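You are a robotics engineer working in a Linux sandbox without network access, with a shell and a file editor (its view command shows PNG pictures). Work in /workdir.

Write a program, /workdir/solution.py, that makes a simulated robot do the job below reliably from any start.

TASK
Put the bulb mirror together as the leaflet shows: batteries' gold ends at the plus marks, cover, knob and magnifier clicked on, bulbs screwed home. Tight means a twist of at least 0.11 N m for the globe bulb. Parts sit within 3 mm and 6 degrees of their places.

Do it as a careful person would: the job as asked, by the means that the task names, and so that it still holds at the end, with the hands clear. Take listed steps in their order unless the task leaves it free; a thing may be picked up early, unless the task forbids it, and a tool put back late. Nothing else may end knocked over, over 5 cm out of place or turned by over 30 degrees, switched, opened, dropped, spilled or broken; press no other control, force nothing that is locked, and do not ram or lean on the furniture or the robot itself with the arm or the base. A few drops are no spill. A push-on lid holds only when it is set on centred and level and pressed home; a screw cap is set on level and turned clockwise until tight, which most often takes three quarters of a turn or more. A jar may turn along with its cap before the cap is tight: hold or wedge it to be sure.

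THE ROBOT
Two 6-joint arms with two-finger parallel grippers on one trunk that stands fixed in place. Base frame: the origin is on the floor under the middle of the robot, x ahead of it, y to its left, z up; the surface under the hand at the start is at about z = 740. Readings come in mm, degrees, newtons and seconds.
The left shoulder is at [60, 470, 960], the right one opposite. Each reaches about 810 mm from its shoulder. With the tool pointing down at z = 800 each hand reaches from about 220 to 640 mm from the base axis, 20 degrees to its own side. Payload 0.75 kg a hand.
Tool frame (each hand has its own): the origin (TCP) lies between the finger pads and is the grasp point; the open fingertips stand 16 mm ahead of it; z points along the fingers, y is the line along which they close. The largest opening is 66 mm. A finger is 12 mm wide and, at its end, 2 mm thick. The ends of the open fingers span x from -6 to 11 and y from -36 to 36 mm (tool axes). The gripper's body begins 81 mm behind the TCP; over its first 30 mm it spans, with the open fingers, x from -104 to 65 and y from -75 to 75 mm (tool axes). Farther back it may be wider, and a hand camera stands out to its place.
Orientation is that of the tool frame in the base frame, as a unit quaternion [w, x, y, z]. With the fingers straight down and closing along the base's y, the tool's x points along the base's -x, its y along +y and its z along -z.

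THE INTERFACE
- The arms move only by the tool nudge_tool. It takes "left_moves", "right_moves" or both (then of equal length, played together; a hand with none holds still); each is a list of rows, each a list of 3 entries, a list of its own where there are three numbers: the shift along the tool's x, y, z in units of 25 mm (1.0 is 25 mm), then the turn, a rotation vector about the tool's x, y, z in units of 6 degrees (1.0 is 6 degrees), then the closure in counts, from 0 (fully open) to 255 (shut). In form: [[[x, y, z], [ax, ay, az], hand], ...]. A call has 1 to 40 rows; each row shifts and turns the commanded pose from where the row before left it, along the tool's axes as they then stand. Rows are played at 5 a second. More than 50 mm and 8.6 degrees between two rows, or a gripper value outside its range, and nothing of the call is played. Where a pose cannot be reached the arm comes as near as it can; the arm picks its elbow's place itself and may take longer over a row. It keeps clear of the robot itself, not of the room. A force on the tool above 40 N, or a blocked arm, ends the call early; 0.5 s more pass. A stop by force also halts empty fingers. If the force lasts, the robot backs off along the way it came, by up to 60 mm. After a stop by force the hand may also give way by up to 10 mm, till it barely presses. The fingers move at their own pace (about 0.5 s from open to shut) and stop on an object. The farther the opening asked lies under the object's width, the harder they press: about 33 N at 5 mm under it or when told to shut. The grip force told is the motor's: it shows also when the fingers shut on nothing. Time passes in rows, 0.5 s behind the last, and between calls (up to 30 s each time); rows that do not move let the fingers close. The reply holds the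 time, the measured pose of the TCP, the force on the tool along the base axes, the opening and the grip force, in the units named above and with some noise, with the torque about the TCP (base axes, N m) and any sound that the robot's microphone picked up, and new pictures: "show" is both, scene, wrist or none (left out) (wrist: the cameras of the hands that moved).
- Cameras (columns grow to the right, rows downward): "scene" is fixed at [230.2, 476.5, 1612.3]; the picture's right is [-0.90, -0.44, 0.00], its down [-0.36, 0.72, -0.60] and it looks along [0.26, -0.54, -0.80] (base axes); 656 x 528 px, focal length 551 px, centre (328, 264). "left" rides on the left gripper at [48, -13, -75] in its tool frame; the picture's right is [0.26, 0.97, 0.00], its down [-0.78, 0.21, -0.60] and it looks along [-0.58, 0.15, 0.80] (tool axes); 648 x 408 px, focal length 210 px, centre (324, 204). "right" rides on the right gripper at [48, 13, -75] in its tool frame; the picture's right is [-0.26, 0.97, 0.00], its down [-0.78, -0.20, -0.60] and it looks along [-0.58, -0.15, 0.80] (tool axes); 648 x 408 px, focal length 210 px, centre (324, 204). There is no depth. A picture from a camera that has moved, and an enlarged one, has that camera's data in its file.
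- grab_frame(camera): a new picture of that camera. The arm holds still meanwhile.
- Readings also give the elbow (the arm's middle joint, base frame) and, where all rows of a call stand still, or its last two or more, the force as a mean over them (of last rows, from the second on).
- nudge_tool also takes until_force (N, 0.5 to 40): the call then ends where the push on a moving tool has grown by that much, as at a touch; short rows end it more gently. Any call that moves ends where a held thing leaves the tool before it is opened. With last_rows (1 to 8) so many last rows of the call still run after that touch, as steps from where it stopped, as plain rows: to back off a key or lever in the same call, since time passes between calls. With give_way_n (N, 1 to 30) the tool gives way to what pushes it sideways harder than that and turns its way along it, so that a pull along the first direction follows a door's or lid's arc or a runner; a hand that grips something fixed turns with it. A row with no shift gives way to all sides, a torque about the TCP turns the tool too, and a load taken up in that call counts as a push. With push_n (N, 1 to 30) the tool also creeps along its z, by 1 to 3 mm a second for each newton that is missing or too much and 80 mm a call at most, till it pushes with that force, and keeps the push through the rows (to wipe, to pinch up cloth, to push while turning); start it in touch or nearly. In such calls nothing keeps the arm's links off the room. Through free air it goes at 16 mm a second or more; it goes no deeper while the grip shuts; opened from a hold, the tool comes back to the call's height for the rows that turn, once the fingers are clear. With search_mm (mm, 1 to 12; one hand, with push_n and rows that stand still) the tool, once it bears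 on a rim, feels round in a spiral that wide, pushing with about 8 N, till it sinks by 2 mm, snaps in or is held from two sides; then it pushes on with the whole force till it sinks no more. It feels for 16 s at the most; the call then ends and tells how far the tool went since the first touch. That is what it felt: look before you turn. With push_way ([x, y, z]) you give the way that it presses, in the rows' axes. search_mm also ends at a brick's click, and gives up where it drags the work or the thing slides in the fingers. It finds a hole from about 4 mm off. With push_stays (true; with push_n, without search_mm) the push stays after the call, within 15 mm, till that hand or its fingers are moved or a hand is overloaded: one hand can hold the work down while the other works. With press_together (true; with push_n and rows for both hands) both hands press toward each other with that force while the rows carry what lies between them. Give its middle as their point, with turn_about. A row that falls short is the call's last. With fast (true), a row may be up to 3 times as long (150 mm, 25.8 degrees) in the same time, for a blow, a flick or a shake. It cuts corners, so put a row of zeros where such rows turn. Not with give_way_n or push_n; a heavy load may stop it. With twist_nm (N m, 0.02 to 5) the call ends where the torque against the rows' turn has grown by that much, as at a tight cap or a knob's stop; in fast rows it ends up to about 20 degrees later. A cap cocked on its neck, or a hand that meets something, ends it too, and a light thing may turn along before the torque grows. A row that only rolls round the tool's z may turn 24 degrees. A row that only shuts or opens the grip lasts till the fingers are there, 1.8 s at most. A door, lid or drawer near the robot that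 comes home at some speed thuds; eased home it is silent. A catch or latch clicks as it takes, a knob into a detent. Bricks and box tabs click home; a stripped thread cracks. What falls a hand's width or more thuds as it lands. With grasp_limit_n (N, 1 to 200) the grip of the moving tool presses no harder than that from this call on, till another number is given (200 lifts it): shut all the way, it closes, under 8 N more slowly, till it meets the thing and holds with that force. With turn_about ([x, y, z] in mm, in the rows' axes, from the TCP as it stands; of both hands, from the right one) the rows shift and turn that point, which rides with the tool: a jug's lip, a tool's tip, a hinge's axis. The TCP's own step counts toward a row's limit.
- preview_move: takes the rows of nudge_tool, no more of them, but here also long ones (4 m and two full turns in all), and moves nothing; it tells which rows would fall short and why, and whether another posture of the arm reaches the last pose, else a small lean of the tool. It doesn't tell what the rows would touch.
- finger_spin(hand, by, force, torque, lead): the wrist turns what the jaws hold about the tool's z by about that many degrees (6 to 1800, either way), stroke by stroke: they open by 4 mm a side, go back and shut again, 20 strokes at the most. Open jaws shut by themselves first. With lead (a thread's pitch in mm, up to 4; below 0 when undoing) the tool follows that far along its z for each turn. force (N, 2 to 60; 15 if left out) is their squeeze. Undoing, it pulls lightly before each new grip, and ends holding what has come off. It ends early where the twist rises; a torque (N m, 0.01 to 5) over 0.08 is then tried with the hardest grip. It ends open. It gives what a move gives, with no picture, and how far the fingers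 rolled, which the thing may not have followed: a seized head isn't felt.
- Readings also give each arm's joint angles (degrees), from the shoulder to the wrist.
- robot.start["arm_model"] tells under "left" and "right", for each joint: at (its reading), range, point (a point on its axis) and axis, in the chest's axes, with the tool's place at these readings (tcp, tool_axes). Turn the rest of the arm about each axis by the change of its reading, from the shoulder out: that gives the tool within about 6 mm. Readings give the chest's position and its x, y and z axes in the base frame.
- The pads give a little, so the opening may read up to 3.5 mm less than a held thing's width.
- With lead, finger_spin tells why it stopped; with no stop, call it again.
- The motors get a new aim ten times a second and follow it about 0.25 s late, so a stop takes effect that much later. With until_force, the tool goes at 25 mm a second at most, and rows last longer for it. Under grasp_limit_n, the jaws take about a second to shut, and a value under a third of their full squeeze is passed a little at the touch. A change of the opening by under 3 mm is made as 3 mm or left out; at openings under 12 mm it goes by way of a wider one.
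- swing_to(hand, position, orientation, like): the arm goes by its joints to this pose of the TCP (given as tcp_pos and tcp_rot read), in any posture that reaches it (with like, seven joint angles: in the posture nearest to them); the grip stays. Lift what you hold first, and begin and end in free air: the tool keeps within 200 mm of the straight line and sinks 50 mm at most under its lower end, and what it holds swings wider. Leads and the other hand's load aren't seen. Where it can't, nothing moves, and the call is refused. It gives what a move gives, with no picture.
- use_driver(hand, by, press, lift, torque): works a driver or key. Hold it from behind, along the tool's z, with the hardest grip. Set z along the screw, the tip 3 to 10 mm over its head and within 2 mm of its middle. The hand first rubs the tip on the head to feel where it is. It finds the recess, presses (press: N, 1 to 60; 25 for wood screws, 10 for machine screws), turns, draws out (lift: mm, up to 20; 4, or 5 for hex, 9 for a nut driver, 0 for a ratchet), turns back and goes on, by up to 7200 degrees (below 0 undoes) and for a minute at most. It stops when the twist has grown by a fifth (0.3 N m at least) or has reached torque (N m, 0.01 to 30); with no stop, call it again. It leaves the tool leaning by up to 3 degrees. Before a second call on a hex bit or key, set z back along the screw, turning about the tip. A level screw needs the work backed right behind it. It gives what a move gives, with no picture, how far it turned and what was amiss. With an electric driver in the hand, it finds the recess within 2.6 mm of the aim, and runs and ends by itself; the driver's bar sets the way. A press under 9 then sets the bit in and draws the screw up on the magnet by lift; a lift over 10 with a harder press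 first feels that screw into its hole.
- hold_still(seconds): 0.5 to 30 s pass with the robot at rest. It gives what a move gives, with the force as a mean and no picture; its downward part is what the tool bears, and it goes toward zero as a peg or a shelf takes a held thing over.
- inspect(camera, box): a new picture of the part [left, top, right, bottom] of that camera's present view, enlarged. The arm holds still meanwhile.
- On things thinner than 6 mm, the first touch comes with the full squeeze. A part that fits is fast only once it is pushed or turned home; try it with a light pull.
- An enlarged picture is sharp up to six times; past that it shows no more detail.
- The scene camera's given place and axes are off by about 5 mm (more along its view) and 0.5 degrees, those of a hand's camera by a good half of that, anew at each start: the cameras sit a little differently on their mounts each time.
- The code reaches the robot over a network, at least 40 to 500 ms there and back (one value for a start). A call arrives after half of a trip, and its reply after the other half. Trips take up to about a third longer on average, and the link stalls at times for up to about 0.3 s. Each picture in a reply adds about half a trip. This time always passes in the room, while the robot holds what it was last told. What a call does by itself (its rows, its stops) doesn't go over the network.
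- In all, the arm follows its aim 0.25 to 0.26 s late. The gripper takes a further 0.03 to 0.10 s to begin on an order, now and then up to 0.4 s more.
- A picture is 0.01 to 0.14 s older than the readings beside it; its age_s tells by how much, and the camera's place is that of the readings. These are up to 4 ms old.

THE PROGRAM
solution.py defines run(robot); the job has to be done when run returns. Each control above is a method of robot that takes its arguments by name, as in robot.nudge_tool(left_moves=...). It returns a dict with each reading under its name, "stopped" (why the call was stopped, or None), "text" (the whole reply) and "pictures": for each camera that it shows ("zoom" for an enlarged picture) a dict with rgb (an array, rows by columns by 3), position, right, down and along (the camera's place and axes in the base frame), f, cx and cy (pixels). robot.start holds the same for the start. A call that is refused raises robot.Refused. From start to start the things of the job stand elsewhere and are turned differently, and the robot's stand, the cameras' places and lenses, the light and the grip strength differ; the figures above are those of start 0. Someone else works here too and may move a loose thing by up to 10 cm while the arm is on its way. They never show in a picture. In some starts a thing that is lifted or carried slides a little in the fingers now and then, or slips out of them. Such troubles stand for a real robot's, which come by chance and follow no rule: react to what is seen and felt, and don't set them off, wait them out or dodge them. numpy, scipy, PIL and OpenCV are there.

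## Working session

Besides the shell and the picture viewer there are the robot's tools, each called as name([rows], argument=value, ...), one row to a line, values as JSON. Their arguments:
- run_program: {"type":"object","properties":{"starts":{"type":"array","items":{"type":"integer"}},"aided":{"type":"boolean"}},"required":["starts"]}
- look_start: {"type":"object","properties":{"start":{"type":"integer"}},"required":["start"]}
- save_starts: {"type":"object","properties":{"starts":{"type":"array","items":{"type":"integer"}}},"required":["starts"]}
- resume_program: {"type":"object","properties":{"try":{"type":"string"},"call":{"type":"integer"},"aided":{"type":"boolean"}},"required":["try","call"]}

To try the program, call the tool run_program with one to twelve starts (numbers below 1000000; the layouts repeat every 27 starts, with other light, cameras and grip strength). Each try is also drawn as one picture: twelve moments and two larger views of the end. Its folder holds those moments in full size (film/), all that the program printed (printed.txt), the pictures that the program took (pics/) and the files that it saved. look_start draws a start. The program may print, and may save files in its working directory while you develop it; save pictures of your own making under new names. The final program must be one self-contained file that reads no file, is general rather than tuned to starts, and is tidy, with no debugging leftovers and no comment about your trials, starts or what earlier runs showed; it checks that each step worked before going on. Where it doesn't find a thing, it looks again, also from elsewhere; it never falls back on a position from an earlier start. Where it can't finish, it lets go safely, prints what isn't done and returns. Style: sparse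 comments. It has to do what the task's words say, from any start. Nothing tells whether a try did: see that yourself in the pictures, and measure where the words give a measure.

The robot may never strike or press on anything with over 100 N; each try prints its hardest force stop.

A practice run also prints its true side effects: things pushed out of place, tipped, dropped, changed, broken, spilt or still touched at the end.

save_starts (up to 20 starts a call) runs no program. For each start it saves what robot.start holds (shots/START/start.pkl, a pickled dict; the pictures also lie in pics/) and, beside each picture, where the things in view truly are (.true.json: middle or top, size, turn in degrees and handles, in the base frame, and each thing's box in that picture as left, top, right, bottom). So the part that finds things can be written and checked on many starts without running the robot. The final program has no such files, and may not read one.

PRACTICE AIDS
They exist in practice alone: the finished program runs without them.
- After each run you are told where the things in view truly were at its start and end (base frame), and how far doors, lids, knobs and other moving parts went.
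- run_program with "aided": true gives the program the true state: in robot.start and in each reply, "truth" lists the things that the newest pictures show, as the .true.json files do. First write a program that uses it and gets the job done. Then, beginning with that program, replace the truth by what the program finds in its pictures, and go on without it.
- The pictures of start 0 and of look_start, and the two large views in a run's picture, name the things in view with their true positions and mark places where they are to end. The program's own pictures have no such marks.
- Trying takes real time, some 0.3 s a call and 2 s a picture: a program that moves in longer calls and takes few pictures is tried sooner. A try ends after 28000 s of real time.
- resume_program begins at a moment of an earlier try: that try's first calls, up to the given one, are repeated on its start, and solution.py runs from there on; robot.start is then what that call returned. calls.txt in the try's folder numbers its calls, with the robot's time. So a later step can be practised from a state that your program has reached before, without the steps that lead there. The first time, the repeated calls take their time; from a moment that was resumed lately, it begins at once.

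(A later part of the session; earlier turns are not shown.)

```bash
cd /workdir && cat src/f_bench.py src/g_plan.py
```

```text
# ---------------------------------------------------------------- what lies where

FINE = CELL / 2


def disc(mm, cell=CELL):
    return cv2.getStructuringElement(cv2.MORPH_ELLIPSE, (2 * round(mm / cell) + 1,) * 2)


def fine_cells(points):
    return (points[..., :2] - GROUND[0, 0, :2]) / FINE + 0.5


class Relief:
    """The height of everything on the table, to keep the hands and their loads clear of it."""

    def __init__(self, solids, strange):
        slices = []
        for points in solids:
            levels = np.linspace(points[:, 2].min(), points[:, 2].max(), 7)
            slices += [(top, points[points[:, 2] >= low]) for low, top in zip(levels, levels[1:])]
        heights = np.full(2 * np.array(strange.shape), TABLE, "f4")
        for top, points in sorted(slices, key=lambda entry: entry[0]):
            cv2.fillConvexPoly(heights, cv2.convexHull((16 * fine_cells(points)[:, ::-1]).astype("i4")), top, shift=4)
        self.close = np.maximum(heights, np.kron(strange, np.ones((2, 2), "f4")))
        self.close[-1], self.close[:, [0, -1]] = 2000, 2000
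        self.near, self.wide = (cv2.dilate(self.close, disc(mm, FINE)) for mm in (5, 14))

    @staticmethod
    def under(heights, points):
        i, j = np.moveaxis(np.clip(fine_cells(points) + 0.5, 0, np.array(heights.shape) - 1).astype(int), -1, 0)
        return heights[i, j]

    def depths(self, frames, points, *maps):
        """How far the lowest of these points would be under each map's surface, at each pose."""
        placed = apply(frames.astype("f4"), points)
        return [(self.under(heights, placed) - placed[..., 2]).max(-1) for heights in maps]


class Part:
    def __init__(self, kind, frame, blur=1.0):
        self.kind, self.pose, self.blur = kind, frame, blur
        self.failed_grasps = []

    @property
    def place(self):
        return self.pose[:3, 3]


class Seat:
    """Where a part belongs, in the mirror's frame."""

    def __init__(self, name, kind, place):
        self.name, self.kind, self.pose = name, kind, shift(place)
        self.filled = self.clicked = self.done = False
        self.arm, self.tool, self.presses = None, None, 0


def leaflet_steps():
    def bulbs(side, sockets):
        return [Seat(f"{side} bulb {n + 1}", BULB, socket - BULB_TIP) for n, socket in enumerate(sockets)]

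    return [[Seat(f"battery {n + 1}", BATTERY, bay + 10 * EZ) for n, bay in enumerate(BAYS)],
            [Seat("cover", COVER, np.mean(BAYS, axis=0) + COVER.rest * EZ)],
            [Seat("knob", KNOB, KNOB_PEG + (KNOB.rest + 0.5) * EZ)],
            [Seat("magnifier", MAGNIFIER, MAGNIFIER_PEG + (MAGNIFIER.rest + 1) * EZ)],
            bulbs("left", LEFT_SOCKETS), bulbs("right", RIGHT_SOCKETS)]


class Bench:
    """What the pictures have shown of the table and the things on it."""

    def __init__(self, rig):
        self.rig, self.steps, self.loose, self.charted = rig, leaflet_steps(), [], False
        self.seats = sum(self.steps, [])
        self.bare, self.teal, self.sharpness = np.zeros((3,) + GROUND.shape[:2], "f4")
        self.trays, self.edge, self.strange = [], GROUND[0, 0, 0], np.full(GROUND.shape[:2], TABLE + 92, "f4")

    def wanted(self, kind):
        return sum(seat.kind is kind and not seat.filled for seat in self.seats)

    def fitted_pieces(self, but=None):
        return [apply(self.rig.mirror @ seat.pose, points) for seat in self.seats
                if seat.filled and seat is not but for points, _ in seat.kind.pieces]

    def mirror_pieces(self, but=None):
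        return [apply(self.rig.mirror, points) for points in MIRROR_PIECES] + self.fitted_pieces(but)

    def on_mirror(self, points, margin=0):
        return (abs(apply(inv(self.rig.mirror), points)[..., :2]) < np.add([150, 118], margin)).all(-1)

    def floor_under(self, place):
        if self.on_mirror(place):
            return MIRROR_TOP
        return TABLE + 5 * any(cv2.pointPolygonTest(tray, tuple(place[:2]), False) > 0 for tray in self.trays)

    def relief(self, but=None, mirror=True):
        solids = [apply(part.pose, points) for part in self.loose if part is not but for points, _ in part.kind.pieces]
        for tray in self.trays:
            outer = np.column_stack([tray, np.full(4, TABLE + 10)])
            inner = outer + 5 * unit(outer.mean(0) - outer)
            solids += [outer - 5 * EZ] + [np.vstack([outer[[k - 1, k]], inner[[k - 1, k]]]) for k in range(4)]
        return Relief(solids + (self.mirror_pieces(but) if mirror else []), self.strange)

    @staticmethod
    def sharpness_in(view, points):
        """Pixels to the mm with which a view shows the ground at these points."""
        rays = view.eye - points
        far = norm(rays, axis=-1)
        return view.sees(points) * min(view.f, 300) / far * (rays[..., 2] / far) ** 1.5

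    def map_ground(self, view):
        """Notes where the table and the trays show."""
        pixels = view.project(GROUND + 3 * EZ)
        sharpness = self.sharpness_in(view, GROUND + 3 * EZ)
        weight = sharpness ** 2 * (sharpness > 0.1)
        bare, teal = (view.read(view.layer(colour), pixels) for colour in ("ground", "tray"))
        self.bare = np.maximum(self.bare, np.maximum(bare * (weight > 0), self.on_mirror(GROUND, 10)))
        self.teal += weight * (2 * teal - bare)
        self.sharpness = np.maximum(self.sharpness, sharpness)
        teal = cv2.morphologyEx((self.teal > 0.01).astype("u1"), cv2.MORPH_OPEN, disc(5))
        shapes = cv2.findContours(cv2.morphologyEx(teal, cv2.MORPH_CLOSE, disc(10)), cv2.RETR_EXTERNAL, cv2.CHAIN_APPROX_NONE)[0]
        self.trays = [cv2.boxPoints(cv2.minAreaRect(GROUND[shape[:, 0, 1], shape[:, 0, 0], :2].astype("f4")))
                      for shape in shapes if cv2.contourArea(shape) * CELL ** 2 > 12000]

    def chart(self):
        """Finds the table's edge. Whatever large thing hides the table is strange, and taken as tall."""
        covered = 1 - cv2.morphologyEx((self.bare > 0.6).astype("u1"), cv2.MORPH_OPEN, disc(5))
        large = cv2.morphologyEx(covered, cv2.MORPH_OPEN, disc(40))
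        table = cv2.morphologyEx(1 - large, cv2.MORPH_OPEN, disc(45))
        self.edge = np.percentile(GROUND[table.argmax(0), 0, 0][table.any(0) & (abs(GROUND[0, :, 1]) < 450)], 30)
        strange = cv2.dilate(large * (GROUND[..., 0] > self.edge + 25).astype("u1"), disc(25)) * covered
        strange = cv2.morphologyEx(strange, cv2.MORPH_CLOSE, disc(25))
        inward = CELL * cv2.distanceTransform(strange, cv2.DIST_L2, 3)
        self.strange = cv2.dilate((strange * (TABLE + 92 + 2.6 * np.maximum(inward - 45, 0))).astype("f4"), disc(5))
        self.charted = True

    @staticmethod
    def is_gone(part, view):
        return agreement(view, [(0.6 * part.kind.hull, view.layer("ground"), 1)], part.pose) > 0.5

    def observe(self, view, on_mirror=False):
        """Brings the map and the list of loose parts up to date from a view."""
        background = view.layer("ground")
        view.hide_all(self.fitted_pieces() if on_mirror else self.mirror_pieces())
        if on_mirror:
            background = 1 - np.maximum.reduce([view.layer(colour) for colour in ("navy", "gold", "cream", "amber", "salmon")])
        else:
            self.map_ground(view)
        self.loose = [part for part in self.loose if not self.is_gone(part, view)]
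        earlier = list(self.loose)
        for kind, frame, score in spot(view, [kind for kind in KINDS if self.wanted(kind)], self.floor_under, background):
            new = Part(kind, frame, 1 / (view.scale(frame[:3, 3]) * unit(view.eye - frame[:3, 3])[2] * score ** 2))
            old = min(earlier, key=lambda part: norm(part.place - new.place), default=None)
            apart = norm((old.place - new.place)[:2]) if old else np.inf
            if apart > 16 + 3 * max(new.blur, old.blur if old else 0):
                self.loose.append(new)
                continue
            earlier.remove(old)
            if new.blur < 1.3 * old.blur or (apart > 6 * new.blur and old.kind is kind):
                old.kind, old.pose, old.blur = kind, frame, new.blur
        self.loose.sort(key=lambda part: part.blur)
        self.loose = [part for n, part in enumerate(self.loose)
                      if sum(other.kind is part.kind for other in self.loose[:n]) <= self.wanted(part.kind)]


# ---------------------------------------------------------------- planning

DOWN = np.diag([-1.0, 1, -1])
FINGERTIP = np.array([2.9, 0, 16.7])
LOOSE_FIT = 9.0  # a bulb stands this much higher before it is screwed in
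HOPELESS = 99.0


def holds(kind, leans, flip=0):
    """The part's poses in the tool's frame, with the tool leaning about its closing line."""
    leans = np.asarray(leans, float)
    places = np.tile(kind.contact, leans.shape + (1,))
    if kind is not BULB:
        tip = FINGERTIP[2] - kind.contact[2] - 4 * abs(np.sin(np.radians(leans)))
        places[..., 2] = FINGERTIP[2] - tip / np.cos(np.radians(leans))
    return pose((about(EZ, flip) @ DOWN @ about(EY, leans)).swapaxes(-1, -2), places)


ROUND = pose(about(EZ, np.arange(0, 360, 10)))
# The poses of a part that look alike, and the ways to hold it.
TWINS = {BATTERY: pose(about(EX, [0, -8, 8, -16, 16])), COVER: ROUND[::18], KNOB: ROUND, MAGNIFIER: ROUND, BULB: ROUND}
HOLDS = {BATTERY: np.vstack([holds(BATTERY, range(-40, 41, 5), flip) for flip in (0, 180)]),
         COVER: holds(COVER, range(-44, 45, 4)), KNOB: holds(KNOB, range(-44, 13, 4)),
         MAGNIFIER: holds(MAGNIFIER, range(-44, 13, 4)),
         BULB: np.vstack([holds(BULB, range(-124, 125, 8 if skew else 4)) @ pose(about(EX, skew)) for skew in (0, -18, 18, -36, 36)])}


def gape(kind):
    return min(kind.width + 17, OPENING)


def effort(arm, frames, relief, opening):
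    """How awkward each tool pose is: stretched, leaning or close to things."""
    q = arm.joints_for(frames)
    room = np.minimum(leeway(q), leeway(arm.joints_for(shift(0, 0, 40) @ frames)) + 4)
    tilt = angle(frames[..., :3, 2], -EZ)
    cost = 2 * ramp(room, 12, 0) ** 2 + 2.5 * ramp(q[..., 2], 120, 163) ** 2 + (tilt / 45) ** 2 + (q[..., 5] / 300) ** 2
    usable = room > 0
    cost = np.where(usable, cost, HOPELESS)
    if usable.any():
        close, near, wide = relief.depths(frames[usable], hand_skin(opening), relief.close, relief.near, relief.wide)
        cost[usable] += 5 * ramp(close, -1, 5) + 1.5 * ramp(near, -2, 4) + 0.7 * ramp(wide, -2, 8) + HOPELESS * (close > 6)
    return cost


def best_grasps(arm, kind, frame, ways, relief, opening, shunned=(), most_bank=0.5):
    """For each way of holding a part at this pose, the least effort and its tool pose."""
    frames = frame @ TWINS[kind][:, None] @ inv(ways)
    bank = abs(frames[..., 2, 1])
    usable = (bank < most_bank) & (frames[..., 2, 2] < -0.4)
    cost = np.full(bank.shape, HOPELESS)
    if usable.any():
        cost[usable] = effort(arm, frames[usable], relief, opening) + (bank[usable] / 0.3) ** 2
    for grasp in shunned:
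        cost += 2 * ramp(np.einsum("...ij,ij", frames[..., :3, :3], grasp[:3, :3]), 2.5, 3)
    twin, each = cost.argmin(0), np.arange(len(ways))
    return cost[twin, each], frames[twin, each]


def slide(places, pins, pulls, steps=16):
    """The mirror's way, as x, y and turn, when it is pulled by a pin at these offsets from its middle."""
    way = [places]
    for _ in range(steps):
        turn = np.degrees(np.cross(pins, pulls / steps)[:, 2] / (127 ** 2 + (pins ** 2).sum(1)))
        turned = np.einsum("nij,nj->ni", about(EZ, turn), pins)
        way.append(way[-1] + pulls / steps + pins - turned + np.outer(turn, EZ))
        pins = turned
    return np.stack(way, 1)


def mirror_poses(places):
    return pose(about(EZ, places[..., 2]), places * [1, 1, 0] + MIRROR_TOP * EZ)


class Planner:
    def __init__(self, bench):
        self.bench, self.rig = bench, bench.rig

    def entry(self, seat):
        return shift(0, 0, LOOSE_FIT * (seat.kind is BULB)) @ self.rig.mirror @ seat.pose

    def fitting(self, arm, seat, ways, relief):
        cost, frames = best_grasps(arm, seat.kind, self.entry(seat), ways, relief, seat.kind.width + 10)
        if seat.kind is BULB:  # the camera has to see the cap, and the socket from above
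            cost = cost + 20 * ramp(-ways[:, 0, 2], 0.42, 0.25) + 4 * ramp(-ways[:, 2, 2], 0.72, 0.45)
        return cost, frames

    def free_spots(self, kind, relief, count=80):
        """Poses in which a part could be laid on the bare table."""
        places = CHANCE.uniform([self.bench.edge, -640, TABLE], [620, 500, TABLE], (20000, 3))
        turns = about(EZ, CHANCE.uniform(0, 360, len(places))) @ about(EY, (LYING + 3) * (kind is BULB))
        spots = pose(turns, places + kind.rest * EZ)
        points = apply(spots, kind.hull[::len(kind.hull) // 36])
        room = Relief.under(self.clearance(relief), points).min(1)
        safe = (room > 12) & (points[..., 0].min(1) > self.bench.edge + (40 if kind is BULB else 12))
        stretch = self.stretch(places)
        odds = safe * ramp(room, 8, 30) * (np.exp(-np.maximum(stretch.max(0) - 560, 0) / 45) + 0.01 * ramp(stretch.min(0), 560, 450))
        return CHANCE.choice(spots, count, p=odds / odds.sum())

    @staticmethod
    def clearance(relief):
        return FINE * cv2.distanceTransform((relief.close < TABLE + 2).astype("u1"), cv2.DIST_L2, 5)

    def stretch(self, points):
        return np.array([norm((points - arm.shoulder)[..., :2], axis=-1) for arm in self.rig.arms])

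    def relays(self, seat, relief):
        """Spots on the table, the effort of reaching each with either arm and each hold, and the effort from there on."""
        kind, spots = seat.kind, self.free_spots(seat.kind, relief)
        reach = {arm: np.array([best_grasps(arm, kind, spot, HOLDS[kind], relief, gape(kind), most_bank=0.2)[0] for spot in spots])
                 for arm in self.rig.arms}
        onward = np.min([(reach[arm] + self.fitting(arm, seat, HOLDS[kind], relief)[0]).min(1) for arm in reach], axis=0)
        return spots, reach, onward + 1.5

    def pickup(self, seat, parts, arms, relay_above=6):
        """The least effort for filling this seat, with its arm, part and grasp. The part may have to be laid down on its way."""
        kind, relief = seat.kind, self.bench.relief()
        onward = {arm: self.fitting(arm, seat, HOLDS[kind], relief)[0] for arm in arms}
        later = [self.entry(other)[:3, 3] for step in self.bench.steps if seat not in step
                 for other in step if other.kind is kind and not other.filled]
        grasps = []
        for part in parts:
            around = self.bench.relief(but=part)
            for arm in arms:
                cost, frames = best_grasps(arm, kind, upright(part), HOLDS[kind], around, gape(kind), part.failed_grasps)
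                if later:  # better left for the other row
                    cost += 3 * ramp(norm(part.place - self.entry(seat)[:3, 3]) - norm(part.place - np.mean(later, axis=0)), -100, 200)
                grasps.append((part, arm, cost, frames))
        if min((cost + onward[arm]).min() for _, arm, cost, _ in grasps) > relay_above:
            _, reach, rest = self.relays(seat, relief)
            onward = {arm: np.minimum(onward[arm], (reach[arm] + rest[:, None]).min(0)) for arm in arms}
        part, arm, cost, frames = min(grasps, key=lambda entry: (entry[2] + onward[entry[1]]).min())
        cost = cost + onward[arm]
        return cost.min(), arm, part, frames[cost.argmin()]

    def laying(self, arm, seat=None):
        """Where to lay the held part down: the effort, with all that follows till it is seated, and the tool pose."""
        kind, relief = arm.load.kind, self.bench.relief()
        spots, _, rest = self.relays(seat, relief) if seat else (self.free_spots(kind, relief), None, 0)
        costs, frames = zip(*[best_grasps(arm, kind, spot, arm.load.pose[None], relief, gape(kind)) for spot in spots])
        costs = np.ravel(costs) + np.minimum(rest, 50)
        return costs.min(), frames[costs.argmin()][0]

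    def screwing(self, seat):
        """The arm and the way of the tool's z for turning a bulb."""
        centre, relief, choices = self.entry(seat)[:3, 3] - 4 * EZ, self.bench.relief(but=seat), []
        for arm in self.rig.arms:
            bearings = heading(centre - arm.shoulder) + np.array([0, -25, 25])
            ways = (about(EZ, bearings)[:, None] @ about(EY, -np.arange(0, 29, 2)) @ -EZ).reshape(-1, 3)
            frames = np.stack([arm.pointing(centre, ways, roll) for roll in range(-120, 121, 30)]) @ shift(0, 0, -8)
            cost = effort(arm, frames, relief, 46).max(0) + (angle(ways, -EZ) / 14) ** 2
            choices.append((cost.min(), arm, ways[cost.argmin()]))
        cost, arm, way = min(choices, key=lambda choice: choice[0])
        if cost >= HOPELESS:
            raise Trouble(f"{seat.name} is out of reach")
        return arm, way

    def discomfort(self, places, step):
        """How far the open seats would be from the shoulders with the mirror at these places."""
        frames, total = mirror_poses(places), 0
        for seat in self.bench.seats:
            if not seat.done:
                points = apply(frames, seat.pose[None, :3, 3])[:, 0]
                cost = (np.maximum(self.stretch(points) - (565 if seat.kind is BULB else 530), 0) / 65) ** 2
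                parts = np.array([part.place for part in self.bench.loose if part.kind is seat.kind])
                if seat.kind is not BULB and len(parts):
                    cost += 2.2 * ramp(self.stretch(parts), 600, 700).mean(1)[:, None]
                cost = cost.min(0)
                total += (1.0 if seat in step else 0.45) * (cost + 4 * np.maximum(cost - 1.7, 0))
        return total

    def pulls(self, place, count, clearance):
        """Random pulls at the free sockets that the arms can make and that take the mirror into nothing."""
        sockets = np.array([seat.pose[:3, 3] + BULB_TIP for seat in self.bench.seats if seat.kind is BULB and not seat.filled])
        mirror = mirror_poses(place)
        pins = apply(mirror, CHANCE.choice(sockets, count)) + KNOB.rest * EZ
        sides = (self.stretch(pins) + CHANCE.normal(0, 40, (2, count))).argmin(0)
        outward = (pins - np.array([arm.shoulder for arm in self.rig.arms])[sides]) * [1, 1, 0]
        leans = np.degrees(np.arcsin(ramp(norm(outward, axis=1) + CHANCE.uniform(0, 35, count), 555, 755)))
        spins = heading(outward) + CHANCE.uniform(-1, 1, count) * np.where(leans > 10, 30, 80)
        grasps = pose(about(EZ, spins), pins) @ inv(holds(KNOB, -np.minimum(leans, 52)))
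        pulls = about(EZ, spins + CHANCE.uniform(-22, 22, count)) @ EY * CHANCE.uniform(-230, 230, (count, 1))
        ways = slide(np.tile(place, (count, 1)), (pins - mirror[:3, 3]) * [1, 1, 0], pulls)
        frames = mirror_poses(ways)
        tools = frames @ (inv(mirror) @ grasps)[:, None]
        room = np.array([leeway(arm.joints_for(tools[:, ::4])).min(1) for arm in self.rig.arms])[sides, np.arange(count)]
        rims = apply(frames, BODY_EDGE[0][::3])
        gaps, overhang = Relief.under(clearance, rims), self.bench.edge - rims[..., 0].min(2)
        good = (room > 3) & (gaps >= np.minimum(gaps[:, :1] - 3, 12)).all((1, 2))
        good &= abs((unit(pulls) * tools[:, -1, :3, 1]).sum(1)) > 0.92  # a socket slips out of a sideways pull
        good &= (overhang <= np.maximum(overhang[:, :1], 45)).all(1) & (ways[..., 0] >= min(place[0], self.bench.edge + 105)).all(1)
        parts = np.array([part.place for part in self.bench.loose] + [np.zeros(3)])
        beyond = np.maximum(abs(apply(inv(frames[:, -1]), parts)[..., :2]) - [150, 118], 0)
        cost = 0.9 + norm(pulls, axis=1) / 600 + (leans / 60) ** 2 + 0.4 * ramp(overhang[:, -1], 10, 55)
        cost += ramp(norm(beyond, axis=2), 55, 20).sum(1) + 0.5 * ramp(gaps[:, -1].min(1), 20, 5)
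        return sides[good], tools[good], ways[good, -1], cost[good]

    def first_pulls(self, step):
        """Pulls that can be made now, best first, as (cost, cost with the discomfort after it, (arm, tool poses, end))."""
        relief, table = self.bench.relief(), self.bench.relief(mirror=False)
        sides, tools, ends, costs = self.pulls(self.rig.state[Rig.MIRROR], 3000, self.clearance(table))
        if not len(ends):
            return []
        points = hand_skin(gape(KNOB))
        clear = (relief.depths(tools[:, 0], points, relief.near)[0] < 0) & (table.depths(tools[:, ::4], points, table.wide)[0] < -8).all(1)
        totals = costs + self.discomfort(ends, step)
        return [(costs[n], totals[n], (self.rig.arms[sides[n]], tools[n], ends[n])) for n in np.argsort(totals) if clear[n]]

    def pull_into_reach(self, step):
        """The first of up to two pulls that bring the seats well into reach, if that is worth it."""
        best, choice = self.discomfort(self.rig.state[None, Rig.MIRROR], step)[0], None
        if best < 1.5 or not self.bench.wanted(BULB):
            return None
        ranked, clearance = self.first_pulls(step), self.clearance(self.bench.relief(mirror=False))
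        for cost, total, pull in ranked[:15] + ranked[15::max(1, len(ranked) // 25)]:
            _, _, further, more = self.pulls(pull[2], 300, clearance)
            total = min([total, *(cost + more + self.discomfort(further, step))]) + 0.03 * (total - ranked[0][1])
            if total < best:
                best, choice = total, pull
        return choice

    def pull_aside(self, step, seat, parts, present):
        """A pull after which this seat is clearly easier to fill than it is now."""
        ranked, place = self.first_pulls(step), self.rig.state[Rig.MIRROR].copy()
        best, choice = min(present, 40) - 3, None
        for cost, total, pull in ranked[:len(ranked) // 2:max(1, len(ranked) // 24)]:
            self.rig.state[Rig.MIRROR] = pull[2]
            total = self.pickup(seat, parts, self.rig.arms, 9)[0] + 0.7 * cost + 0.3 * total
            if total < best:
                best, choice = total, pull
        self.rig.state[Rig.MIRROR] = place
        return choice

    def lookout(self, arm):
        """The pose from which the hand's camera would show most of what is not yet well seen, and that gain."""
        view, count = self.rig.blank_view(arm), 150
        places = CHANCE.uniform([300, -100, 940], [500, 480, 1040], (count, 3)) * [1, arm.sign, 1]
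        frames = arm.pointing(places, unit(CHANCE.normal(0, 0.15, (count, 3)) - EZ), CHANCE.uniform(-120, 120, count))
        frames = frames[leeway(arm.joints_for(frames)) > 3]
        cells, known = GROUND[::4, ::4], self.bench.sharpness[::4, ::4]
        weight = np.where(WORKPLACE[::4, ::4], 1, 0.3) * (self.stretch(cells).min(0) < 800) * (cells[..., 0] > 280)
        gains = []
        for frame in frames:
            view.frame = frame @ arm.mount
            gains.append((weight * np.maximum(np.minimum(Bench.sharpness_in(view, cells), 0.45) - known, 0)).sum() / 0.45 / weight.sum())
        return max(gains), frames[np.argmax(gains)]


def upright(part):
    return part.pose if part.kind is BULB else pose(swing(part.pose[:3, 2], EZ) @ part.pose[:3, :3], part.place)
```

```bash
cd /workdir && cat src/e_rig.py src/dev.py; cat /tmp/cap.py
```

```text
# ---------------------------------------------------------------- cameras and their calibration

def mount_by_fingers(arm, view):
    """The hand camera's true place, from where the fingers show in its picture."""
    points, ways = finger_edges(arm.width)
    tool = view.frame @ inv(arm.mount)
    dark = view.layer("dark")
    marks = [apply(inv(tool), beside(view, apply(tool, points), ways @ tool[:3, :3].T, mm)) for mm in (-1, 1, -2.7, 3)]
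    start = search(view, list(zip(marks, (dark, 1 - dark) * 2, (1, 1, 0.5, 0.5))), tool, (0.1, 0.1, 0.1, 3, 3, 3))

    def edges(_, frame):
        yield apply(frame, points), ways @ frame[:3, :3].T, ("dark", None, BRIGHTER)

    fit = Fit([view], edges, start, (0.25, 0.25, 0.25, 4, 4, 4), (4, 3, 2))
    return inv(fit.pose) @ view.frame, fit.share


class Rig:
    """Both arms and the cameras. Every look at the mirror also teaches how far their readings are off."""

    LEFT, RIGHT, SCENE, MIRROR = slice(0, 18), slice(18, 36), slice(36, 42), slice(42, 45)

    def __init__(self, robot):
        self.robot = robot
        self.left, self.right = self.arms = Arm(robot, "left"), Arm(robot, "right")
        self.state = np.zeros(45)
        self.left.errors, self.right.errors = self.state[self.LEFT], self.state[self.RIGHT]
        self.spread = spread_of(np.r_[ARM_DOUBT, ARM_DOUBT, 0.5, 0.5, 0.5, 5, 5, 7, 50, 50, 20])
        self.balance = {name: View(picture).table_colour() for name, picture in robot.start["pictures"].items()}

    def mirror_at(self, state):
        x, y, turn = state[self.MIRROR]
        return flat(x, y, MIRROR_TOP, turn)

    @property
    def mirror(self):
        return self.mirror_at(self.state)

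    def expect_mirror(self, frame, doubt):
        self.state[self.MIRROR] = *frame[:2, 3], heading(frame[:, 0])
        self.spread[self.MIRROR], self.spread[:, self.MIRROR] = 0, 0
        self.doubt_mirror(doubt)

    def doubt_mirror(self, mm):
        self.spread[self.MIRROR, self.MIRROR] += spread_of([mm, mm, mm / 2.5])

    def scene_view(self, picture):
        given = View.given(picture)
        view = View(picture, given @ moved(self.state[self.SCENE]), self.balance["scene"])
        view.frame_at, view.arm = lambda state: given @ moved(state[self.SCENE]), None
        for arm in self.arms:
            for piece in arm_pieces(arm):
                view.hide(piece)
        return view

    def hand_view(self, arm, picture, masked=True):
        q, part = backward(arm.reported(picture)), self.LEFT if arm is self.left else self.RIGHT
        view = View(picture, arm.frame_at(q) @ arm.mount, self.balance[arm.side])
        view.frame_at, view.arm, view.tool = lambda state: arm.frame_at(q, state[part]) @ arm.mount, arm, arm.frame_at(q)
        for piece in fingers(arm.width) if masked else ():
            view.hide(apply(view.tool, piece))
        return view

    def look(self, arm, reply=None):
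        reply = reply or arm.call("grab_frame", camera=arm.side)
        view = self.hand_view(arm, reply["pictures"][arm.side])
        if arm.load:
            hide_part(view, arm.load.kind, view.tool @ arm.load.pose, 5)
        return view

    def overview(self):
        return self.scene_view(self.robot.grab_frame(camera="scene")["pictures"]["scene"])

    def zoom(self, arm, points, most=6):
        """An enlarged picture that holds these points, from a hand's camera or, with no arm, the scene's."""
        name = arm.side if arm else "scene"
        whole = View(self.robot.start["pictures"][name], arm.frame @ arm.mount if arm else None)
        pixels, size = whole.project(points), np.array([whole.width, whole.height])
        half = size / 2 * np.clip((np.ptp(pixels, axis=0) / size).max(), 1 / most, 1)
        middle = np.clip((pixels.min(0) + pixels.max(0)) / 2, half, size - half)
        window = [int(v) for v in np.r_[middle - half, middle + half].round()]
        picture = self.robot.inspect(camera=name, box=window)["pictures"]["zoom"]
        return self.hand_view(arm, picture) if arm else self.scene_view(picture)

    def fit_mirror(self, view, least=0.72):
        """Fits the mirror in a view and learns from it. Gives its pose as this view has it, or None."""
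        def misfit(state, seen):
            return step_of(inv(seen) @ inv(view.frame_at(state)) @ self.mirror_at(state))

        def foresee(state, seen):
            slopes = slopes_of(lambda x: misfit(x, seen), state)
            play = np.r_[JOINT_PLAY, np.zeros(12), JOINT_PLAY, np.zeros(21)]
            return slopes, slopes @ spread_of(play) @ slopes.T + spread_of([0.05, 0.05, 0.05, 0.2, 0.2, 0.2])

        slopes, noise = foresee(self.state, inv(view.frame) @ self.mirror)
        slack = 2 * (slopes @ self.spread @ slopes.T + noise) + spread_of([0.3, 0.3, 0.3, 1, 1, 1])
        fit = Fit([view], mirror_edges, self.mirror, slack)
        for _ in range(3):
            if fit.share < 0.87:
                start = search(view, mirror_probes(view), self.mirror, slack)
                fit = max(fit, Fit([view], mirror_edges, self.mirror, slack, start=start), key=lambda f: f.share)
        view.fit = fit
        if fit.share < least or fit.hits < 40:
            return None
        seen, state = inv(view.frame) @ fit.pose, self.state
        for _ in range(3):
            slopes, noise = foresee(state, seen)
            gain = self.spread @ slopes.T @ inv(slopes @ self.spread @ slopes.T + noise + inv(fit.firmness))
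            state = self.state + gain @ (slopes @ (state - self.state) - misfit(state, seen))
        self.state[:] = state
        self.spread -= gain @ slopes @ self.spread
        view.frame = view.frame_at(state)
        if view.arm:
            view.tool = view.frame @ inv(view.arm.mount)
        return view.frame @ seen

    def parking_place(self, arm):
        """Where the arm hides least of the table from the scene camera."""
        view, choices = View(self.robot.start["pictures"]["scene"]), []
        for place in box((200, 280), arm.sign * np.array([330, 420, 510]), (940, 1020)):
            goal = arm.pointing(place, -EZ)
            view.free[:] = 1
            for piece in arm_pieces(arm, arm.joints_for(goal)):
                view.hide(piece)
            if leeway(arm.joints_for(goal)) > 0:
                choices.append((view.sees(GROUND[WORKPLACE]).mean() + abs(place[1]) * 1e-5, goal))
        return max(choices, key=lambda choice: choice[0])[1]

    def blank_view(self, arm):
        """What the hand's camera sees past its fingers, in the tool's frame."""
        view = View(self.robot.start["pictures"][arm.side], arm.mount)
        for piece in fingers(OPENING):
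            view.hide(piece, 6)
        return view

    def viewpoints(self, arm, marks, distance, roll=0, rolls=120):
        """Poses from which the hand's camera sees these points from about this far, with the fault of each."""
        count, middle, view = 800, marks.mean(0), self.blank_view(arm)
        outward = np.outer(CHANCE.uniform(0, 1.1, count) ** 2, unit((middle - arm.shoulder) * [1, 1, 0]))
        ways = unit(CHANCE.normal(0, 0.2, (count, 3)) * [1, 1, 0] + outward - EZ)
        turns = arm.pointing(middle, ways, roll + CHANCE.uniform(-rolls, rolls, count))[:, :3, :3]
        spots = view.eye + distance * unit(view.ray(CHANCE.uniform([240, 50], [410, 180], (count, 2))))
        frames = pose(turns, middle) @ shift(-spots)
        joints = arm.joints_for(frames)
        fault = 3 * (1 - view.sees(apply(inv(frames), marks)).mean(1)) + angle(ways, -EZ) / 100
        fault += angle((frames @ arm.mount)[:, :3, 3] - middle, EZ) / 60 + abs(joints - arm.q).max(1) / 600
        return frames, fault + 9 * (leeway(joints) < 3)


WORKPLACE = (abs(GROUND[..., 0] - 540) < 230) & (abs(GROUND[..., 1] + 100) < 540)


def arm_pieces(arm, q=None):
    """Convex pieces that together hold the arm."""
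    q = arm.q if q is None else q
    tool, elbow = arm.frame_at(q), arm.shoulder + forward(q)[1]
    wrist, ball = apply(tool, -HAND * EZ), 55 * np.vstack([np.eye(3), -np.eye(3), box(*[(-0.6, 0.6)] * 3)])
    return [np.vstack([arm.shoulder + 1.3 * ball, elbow + ball]), np.vstack([elbow + ball, wrist + ball]),
            apply(tool, box((-104, 70), (-75, 75), (-170, -70))), apply(tool, box((-20, 20), (-50, 50), (-70, 17)))]


# ---- development harness (not part of the final program)
import pickle, time, traceback, sys, builtins
np.set_printoptions(precision=1, suppress=True, linewidth=220)
_LOG = open('log.txt', 'w')
def log(*a):
    _LOG.write(re.sub(r' +', ' ', f'[{DEV["n"]} {DEV["t"]:.0f}] ' + ' '.join(map(str, a))).replace('[ ', '[') + '\n'); _LOG.flush()
def print(*a):
    log('PRINT', *a); DEV['prints'] += 1
    if DEV['prints'] < 4 or 'again' not in str(a[0]): builtins.print(*a)
DEV = dict(n=0, t=0, rec=[], truth=[], views=[], prints=0, job=None, act='')
class Spy:
    def __init__(s, robot): s.start = robot.start; DEV['truth'] = robot.start.get('truth', [])
    @property
    def Refused(s): return _ROBOT.Refused
    def __getattr__(s, name):
        if name.startswith('__'): raise AttributeError(name)
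        def f(**k):
            try: r = getattr(_ROBOT, name)(**k)
            finally: DEV['n'] += 1
            DEV['t'] = r.get('time_s', DEV['t'])
            if r.get('truth') and r.get('pictures'): DEV['truth'] = r['truth']
            DEV['rec'].append((DEV['n'], name, k, {a: b for a, b in r.items() if a not in ('pictures', 'truth')}))
            extra = [l for l in r.get('text', '').split('\n') if not l.startswith(('left_', 'right_', 'time_s', 'chest', 'left joints', 'right joints', 'stops so far')) and name not in ('inspect', 'grab_frame')]
            if extra and any(extra): log(' text:', name, ' | '.join(extra).replace('; the commanded pose is now the measured one', '')[:260])
            return r
        return f
def keep(tag, view, **more):
    DEV['views'].append(dict(tag=tag, act=DEV['act'], n=DEV['n'], rgb=cv2.imencode('.png', view.raw)[1], frame=view.frame.copy(), f=view.f, centre=view.centre, balance=view.balance,
        free=cv2.imencode('.png', (view.free * 255).astype('u1'))[1], tool=getattr(view, 'tool', None), side=view.arm.side if getattr(view, 'arm', None) else 'scene',
        width=view.arm.width if getattr(view, 'arm', None) else None, truth=DEV['truth'], **more))
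def dump():
    pickle.dump({k: v for k, v in DEV.items() if k not in ('job', 'zoom', 'stop')}, open('dev.pkl', 'wb'))
def truth(name): return [t for t in DEV['truth'] if name == t['name']]
TRUE_NAME = dict(battery='battery', cover='battery cover', knob='dimmer knob', magnifier='round magnifier', bulb='globe bulb')
def true_miss(kind, T):
    c = apply(T, {BULB: (0, 0, -11.5), COVER: (0, 0, -3), KNOB: (0, 0, -2), MAGNIFIER: (0, 0, -4)}.get(kind, (0, 0, 0)))
    t = min(truth(TRUE_NAME[kind.name]), key=lambda t: norm(t['centre'] - c), default=None)
    return 'no truth' if t is None else f"true-est {t['centre'] - c} tilt {t['tilt']}/{angle(T[:3, 2], EZ):.0f}"
def wrap_method(cls, name):
    def deco(f):
        orig = getattr(cls, name); setattr(cls, name, lambda self, *a, **k: f(orig, self, *a, **k))
    return deco
@wrap_method(Rig, 'fit_mirror')
def _(orig, self, view, *a, **k):
    before = self.mirror.copy(); frame0 = view.frame.copy()
    out = orig(self, view, *a, **k); t = truth('bulb mirror')
    log(' mirror', view.arm.side[0] if view.arm else 'scene', 'share %.2f hits %d' % (view.fit.share, view.fit.hits), 'innov', step_of(inv(before) @ view.fit.pose),
        'M', self.state[42:], 'true', [*t[0]['centre'][:2], t[0]['yaw']] if t else '')
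    keep('mirror', view, mirror=self.mirror if out is None else out, fit=view.fit.pose, share=view.fit.share, frame0=frame0)
    return out
@wrap_method(Rig, 'zoom')
def _(orig, self, *a, **k):
    DEV['zoom'] = v = orig(self, *a, **k); return v
@wrap_method(Job, 'close_fit')
def _(orig, self, arm, kind, guess, slack, *a, **k):
    fit, tool = orig(self, arm, kind, guess, slack, *a, **k); v = DEV.pop('zoom')
    keep('part', v, kind=kind.name, guess=guess, slack=slack, fit=fit.pose, share=fit.share, held=bool(arm.load))
    log(' fit', kind.name, 'held' if arm.load else '', 'share %.2f hits %d' % (fit.share, fit.hits), 'change', step_of(inv(guess) @ fit.pose), true_miss(kind, fit.pose))
    return fit, tool
@wrap_method(Bench, 'observe')
def _(orig, self, view, *a, **k):
    keep('observe', view, mirror=self.rig.mirror); orig(self, view, *a, **k)
    log(' loose', ' '.join(f'{p.kind.name[:2]}({p.place[0]:.0f},{p.place[1]:.0f})' for p in self.loose))
@wrap_method(Planner, 'pickup')
def _(orig, self, seat, parts, arms, *a):
    r = orig(self, seat, parts, arms, *a)
    if not a: log(' pickup', seat.name, 'cost %.1f' % r[0], r[1].side, r[2].place, 'tilt %.0f' % angle(r[3][:3, 2], -EZ), 'q', r[1].joints_for(r[3]).round())
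    return r
def status(arm, ref, tag='', point=(0, 0, 0)):
    log(' ' + tag, 'off', apply(arm.frame, point) - apply(ref, point), 'F', arm.read('wrist_force'), 'w', arm.width)
@wrap_method(Arm, 'bear')
def _(orig, self, frame, point, force, **k):
    DEV['seat_z'] = z = apply(self.frame, point)[2]; r = orig(self, frame, point, force, **k); status(self, frame, f'bear{force} from z {z:.1f}', point); return r
@wrap_method(Arm, 'settle')
def _(orig, self, goal, point=(0, 0, 0), *a, **k):
    n = DEV['n']; orig(self, goal, point, *a, **k)
    if DEV['act'] != 'screw_home': status(self, goal, f'settle x{DEV["n"] - n} z {apply(goal, point)[2]:.1f} elbow {self.q[2]:.0f} tilt {angle(goal[:3, 2], -EZ):.0f}', point)
@wrap_method(Arm, 'roll')
def _(orig, self, degrees, *a, **k):
    q = self.q[5]; r = orig(self, degrees, *a, **k)
    if 'twist_nm' in k: log(' rolled %.0f of %.0f' % (self.q[5] - q, degrees), 'twist %.2f' % (-self.read('wrist_torque') @ self.frame[:3, 2]), 'g', self.read('finger_force'), 'tilt %.0f' % angle(self.frame[:3, 2], -EZ))
    return r
for _name in ('find_mirror', 'calibrate', 'survey', 'search_mirror_top', 'pull_mirror', 'fetch', 'lay_down', 'insert', 'press_home', 'screw_home'):
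    @wrap_method(Job, _name)
    def _(orig, self, *a, _name=_name, **k):
        DEV['act'] = _name
        log(_name.upper(), *[getattr(x, 'name', None) or getattr(x, 'side', None) or (x if np.shape(x) == (3,) and _name == 'pull_mirror' else '') for x in a if not isinstance(x, list)])
        return orig(self, *a, **k)
class _P(pickle.Pickler):
    def persistent_id(self, o):
        if isinstance(o, Kind): return ('kind', o.name)
        if isinstance(o, type) and o.__name__ in ('Job', 'Rig', 'Arm', 'Bench', 'Planner', 'Part', 'Seat', 'Spy'): return ('class', o.__name__)
        if isinstance(o, Spy): return ('spy', '')
class _U(pickle.Unpickler):
    def persistent_load(self, p):
        return {k.name: k for k in KINDS}[p[1]] if p[0] == 'kind' else _SPY if p[0] == 'spy' else globals()[p[1]]
def _shallow(o): return dict(cls=type(o).__name__, d=o.__dict__)
_P.reducer_override = lambda self, o: (object.__new__, (type(o),), o.__dict__) if type(o).__name__ in ('Job', 'Rig', 'Arm', 'Bench', 'Planner', 'Part', 'Seat') else NotImplemented
@wrap_method(Job, 'advance')
def _(orig, self, step):
    for arm in self.arms: arm.reading = {k: v for k, v in arm.reading.items() if k not in ('pictures', 'truth')}
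    with open(f'ck_{DEV["n"]}.pkl', 'wb') as f: _P(f).dump(self)
    if DEV.get('stop') and DEV['stop'](self): raise KeyboardInterrupt
    return orig(self, step)
def dev_run(robot, resume=None, stop=None, patch=None):
    global _ROBOT, _SPY
    _ROBOT, _SPY = robot, Spy(robot); DEV['stop'] = stop
    try:
        if resume:
            _SPY.start = pickle.load(open(f'/workdir/runs/{resume[0]}/start.pkl', 'rb'))
            job = _U(open(f'/workdir/runs/{resume[0]}/ck_{resume[1]}.pkl', 'rb')).load(); DEV['n'] = resume[1]
            job.rig.left.errors, job.rig.right.errors = job.rig.state[Rig.LEFT], job.rig.state[Rig.RIGHT]
        else: job = Job(_SPY)
        pickle.dump(_SPY.start, open('start.pkl', 'wb'))
        if patch: patch(job)
        job.work()
    except KeyboardInterrupt: log('STOPPED')
    except Exception: log(traceback.format_exc()); builtins.print(traceback.format_exc())
    DEV['stop'] = None; log('END'); dump()
CRESTS = -26.7 - 2.85 * np.arange(5)
def cap_score(view, frame, turns, W=(1,1,1)):
    ring = about(EZ, heading(apply(inv(frame), view.eye)) + np.arange(-60, 61, 15)) @ EX
    frames = frame @ pose(turns)
    def colours(points, image=view.image):
        return view.read(image, view.project(apply(frames, points.reshape(-1, 3)))).reshape(len(frames), *points.shape[:-1], -1)
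    light = np.log(view.image.mean(2) + 20)
    upper, lower = (colours(6.35 * ring + (CRESTS[:, None, None] + dz) * EZ, light)[..., 0] for dz in (0.55, -0.7))
    steps = (upper - lower)
    steps = np.tanh(steps / 0.15).mean(1)
    thread = np.maximum(steps, -0.6 * steps).mean(1)
    out=[thread]
    for rim, ways, st in list(BULB.outlines(view, frame)):
        if st[0]=='cream': continue
        inner, outer = (colours(apply(inv(frame), beside(view, rim[::2], ways[::2], mm))) for mm in (-0.4, 0.4))
        out.append(np.tanh(norm(inner - outer, axis=-1) / 35).mean(1))
    return np.array(out)
def aim_cap(view, frame, reach, W=(1,.6,.8), dbg=None):
    guess = frame
    for span, step in ((reach, 1.0), (1.5, 0.3)):
        steps = box(*[np.arange(-span, span + 0.01, step)] * 2, (0,))
        S = cap_score(view, frame, rot(steps)); score = np.dot(W[:len(S)], S)
        if dbg is not None and step==1: dbg.append(S)
        frame = frame @ pose(rot(steps[score.argmax()]))
    return frame, score.max()
```

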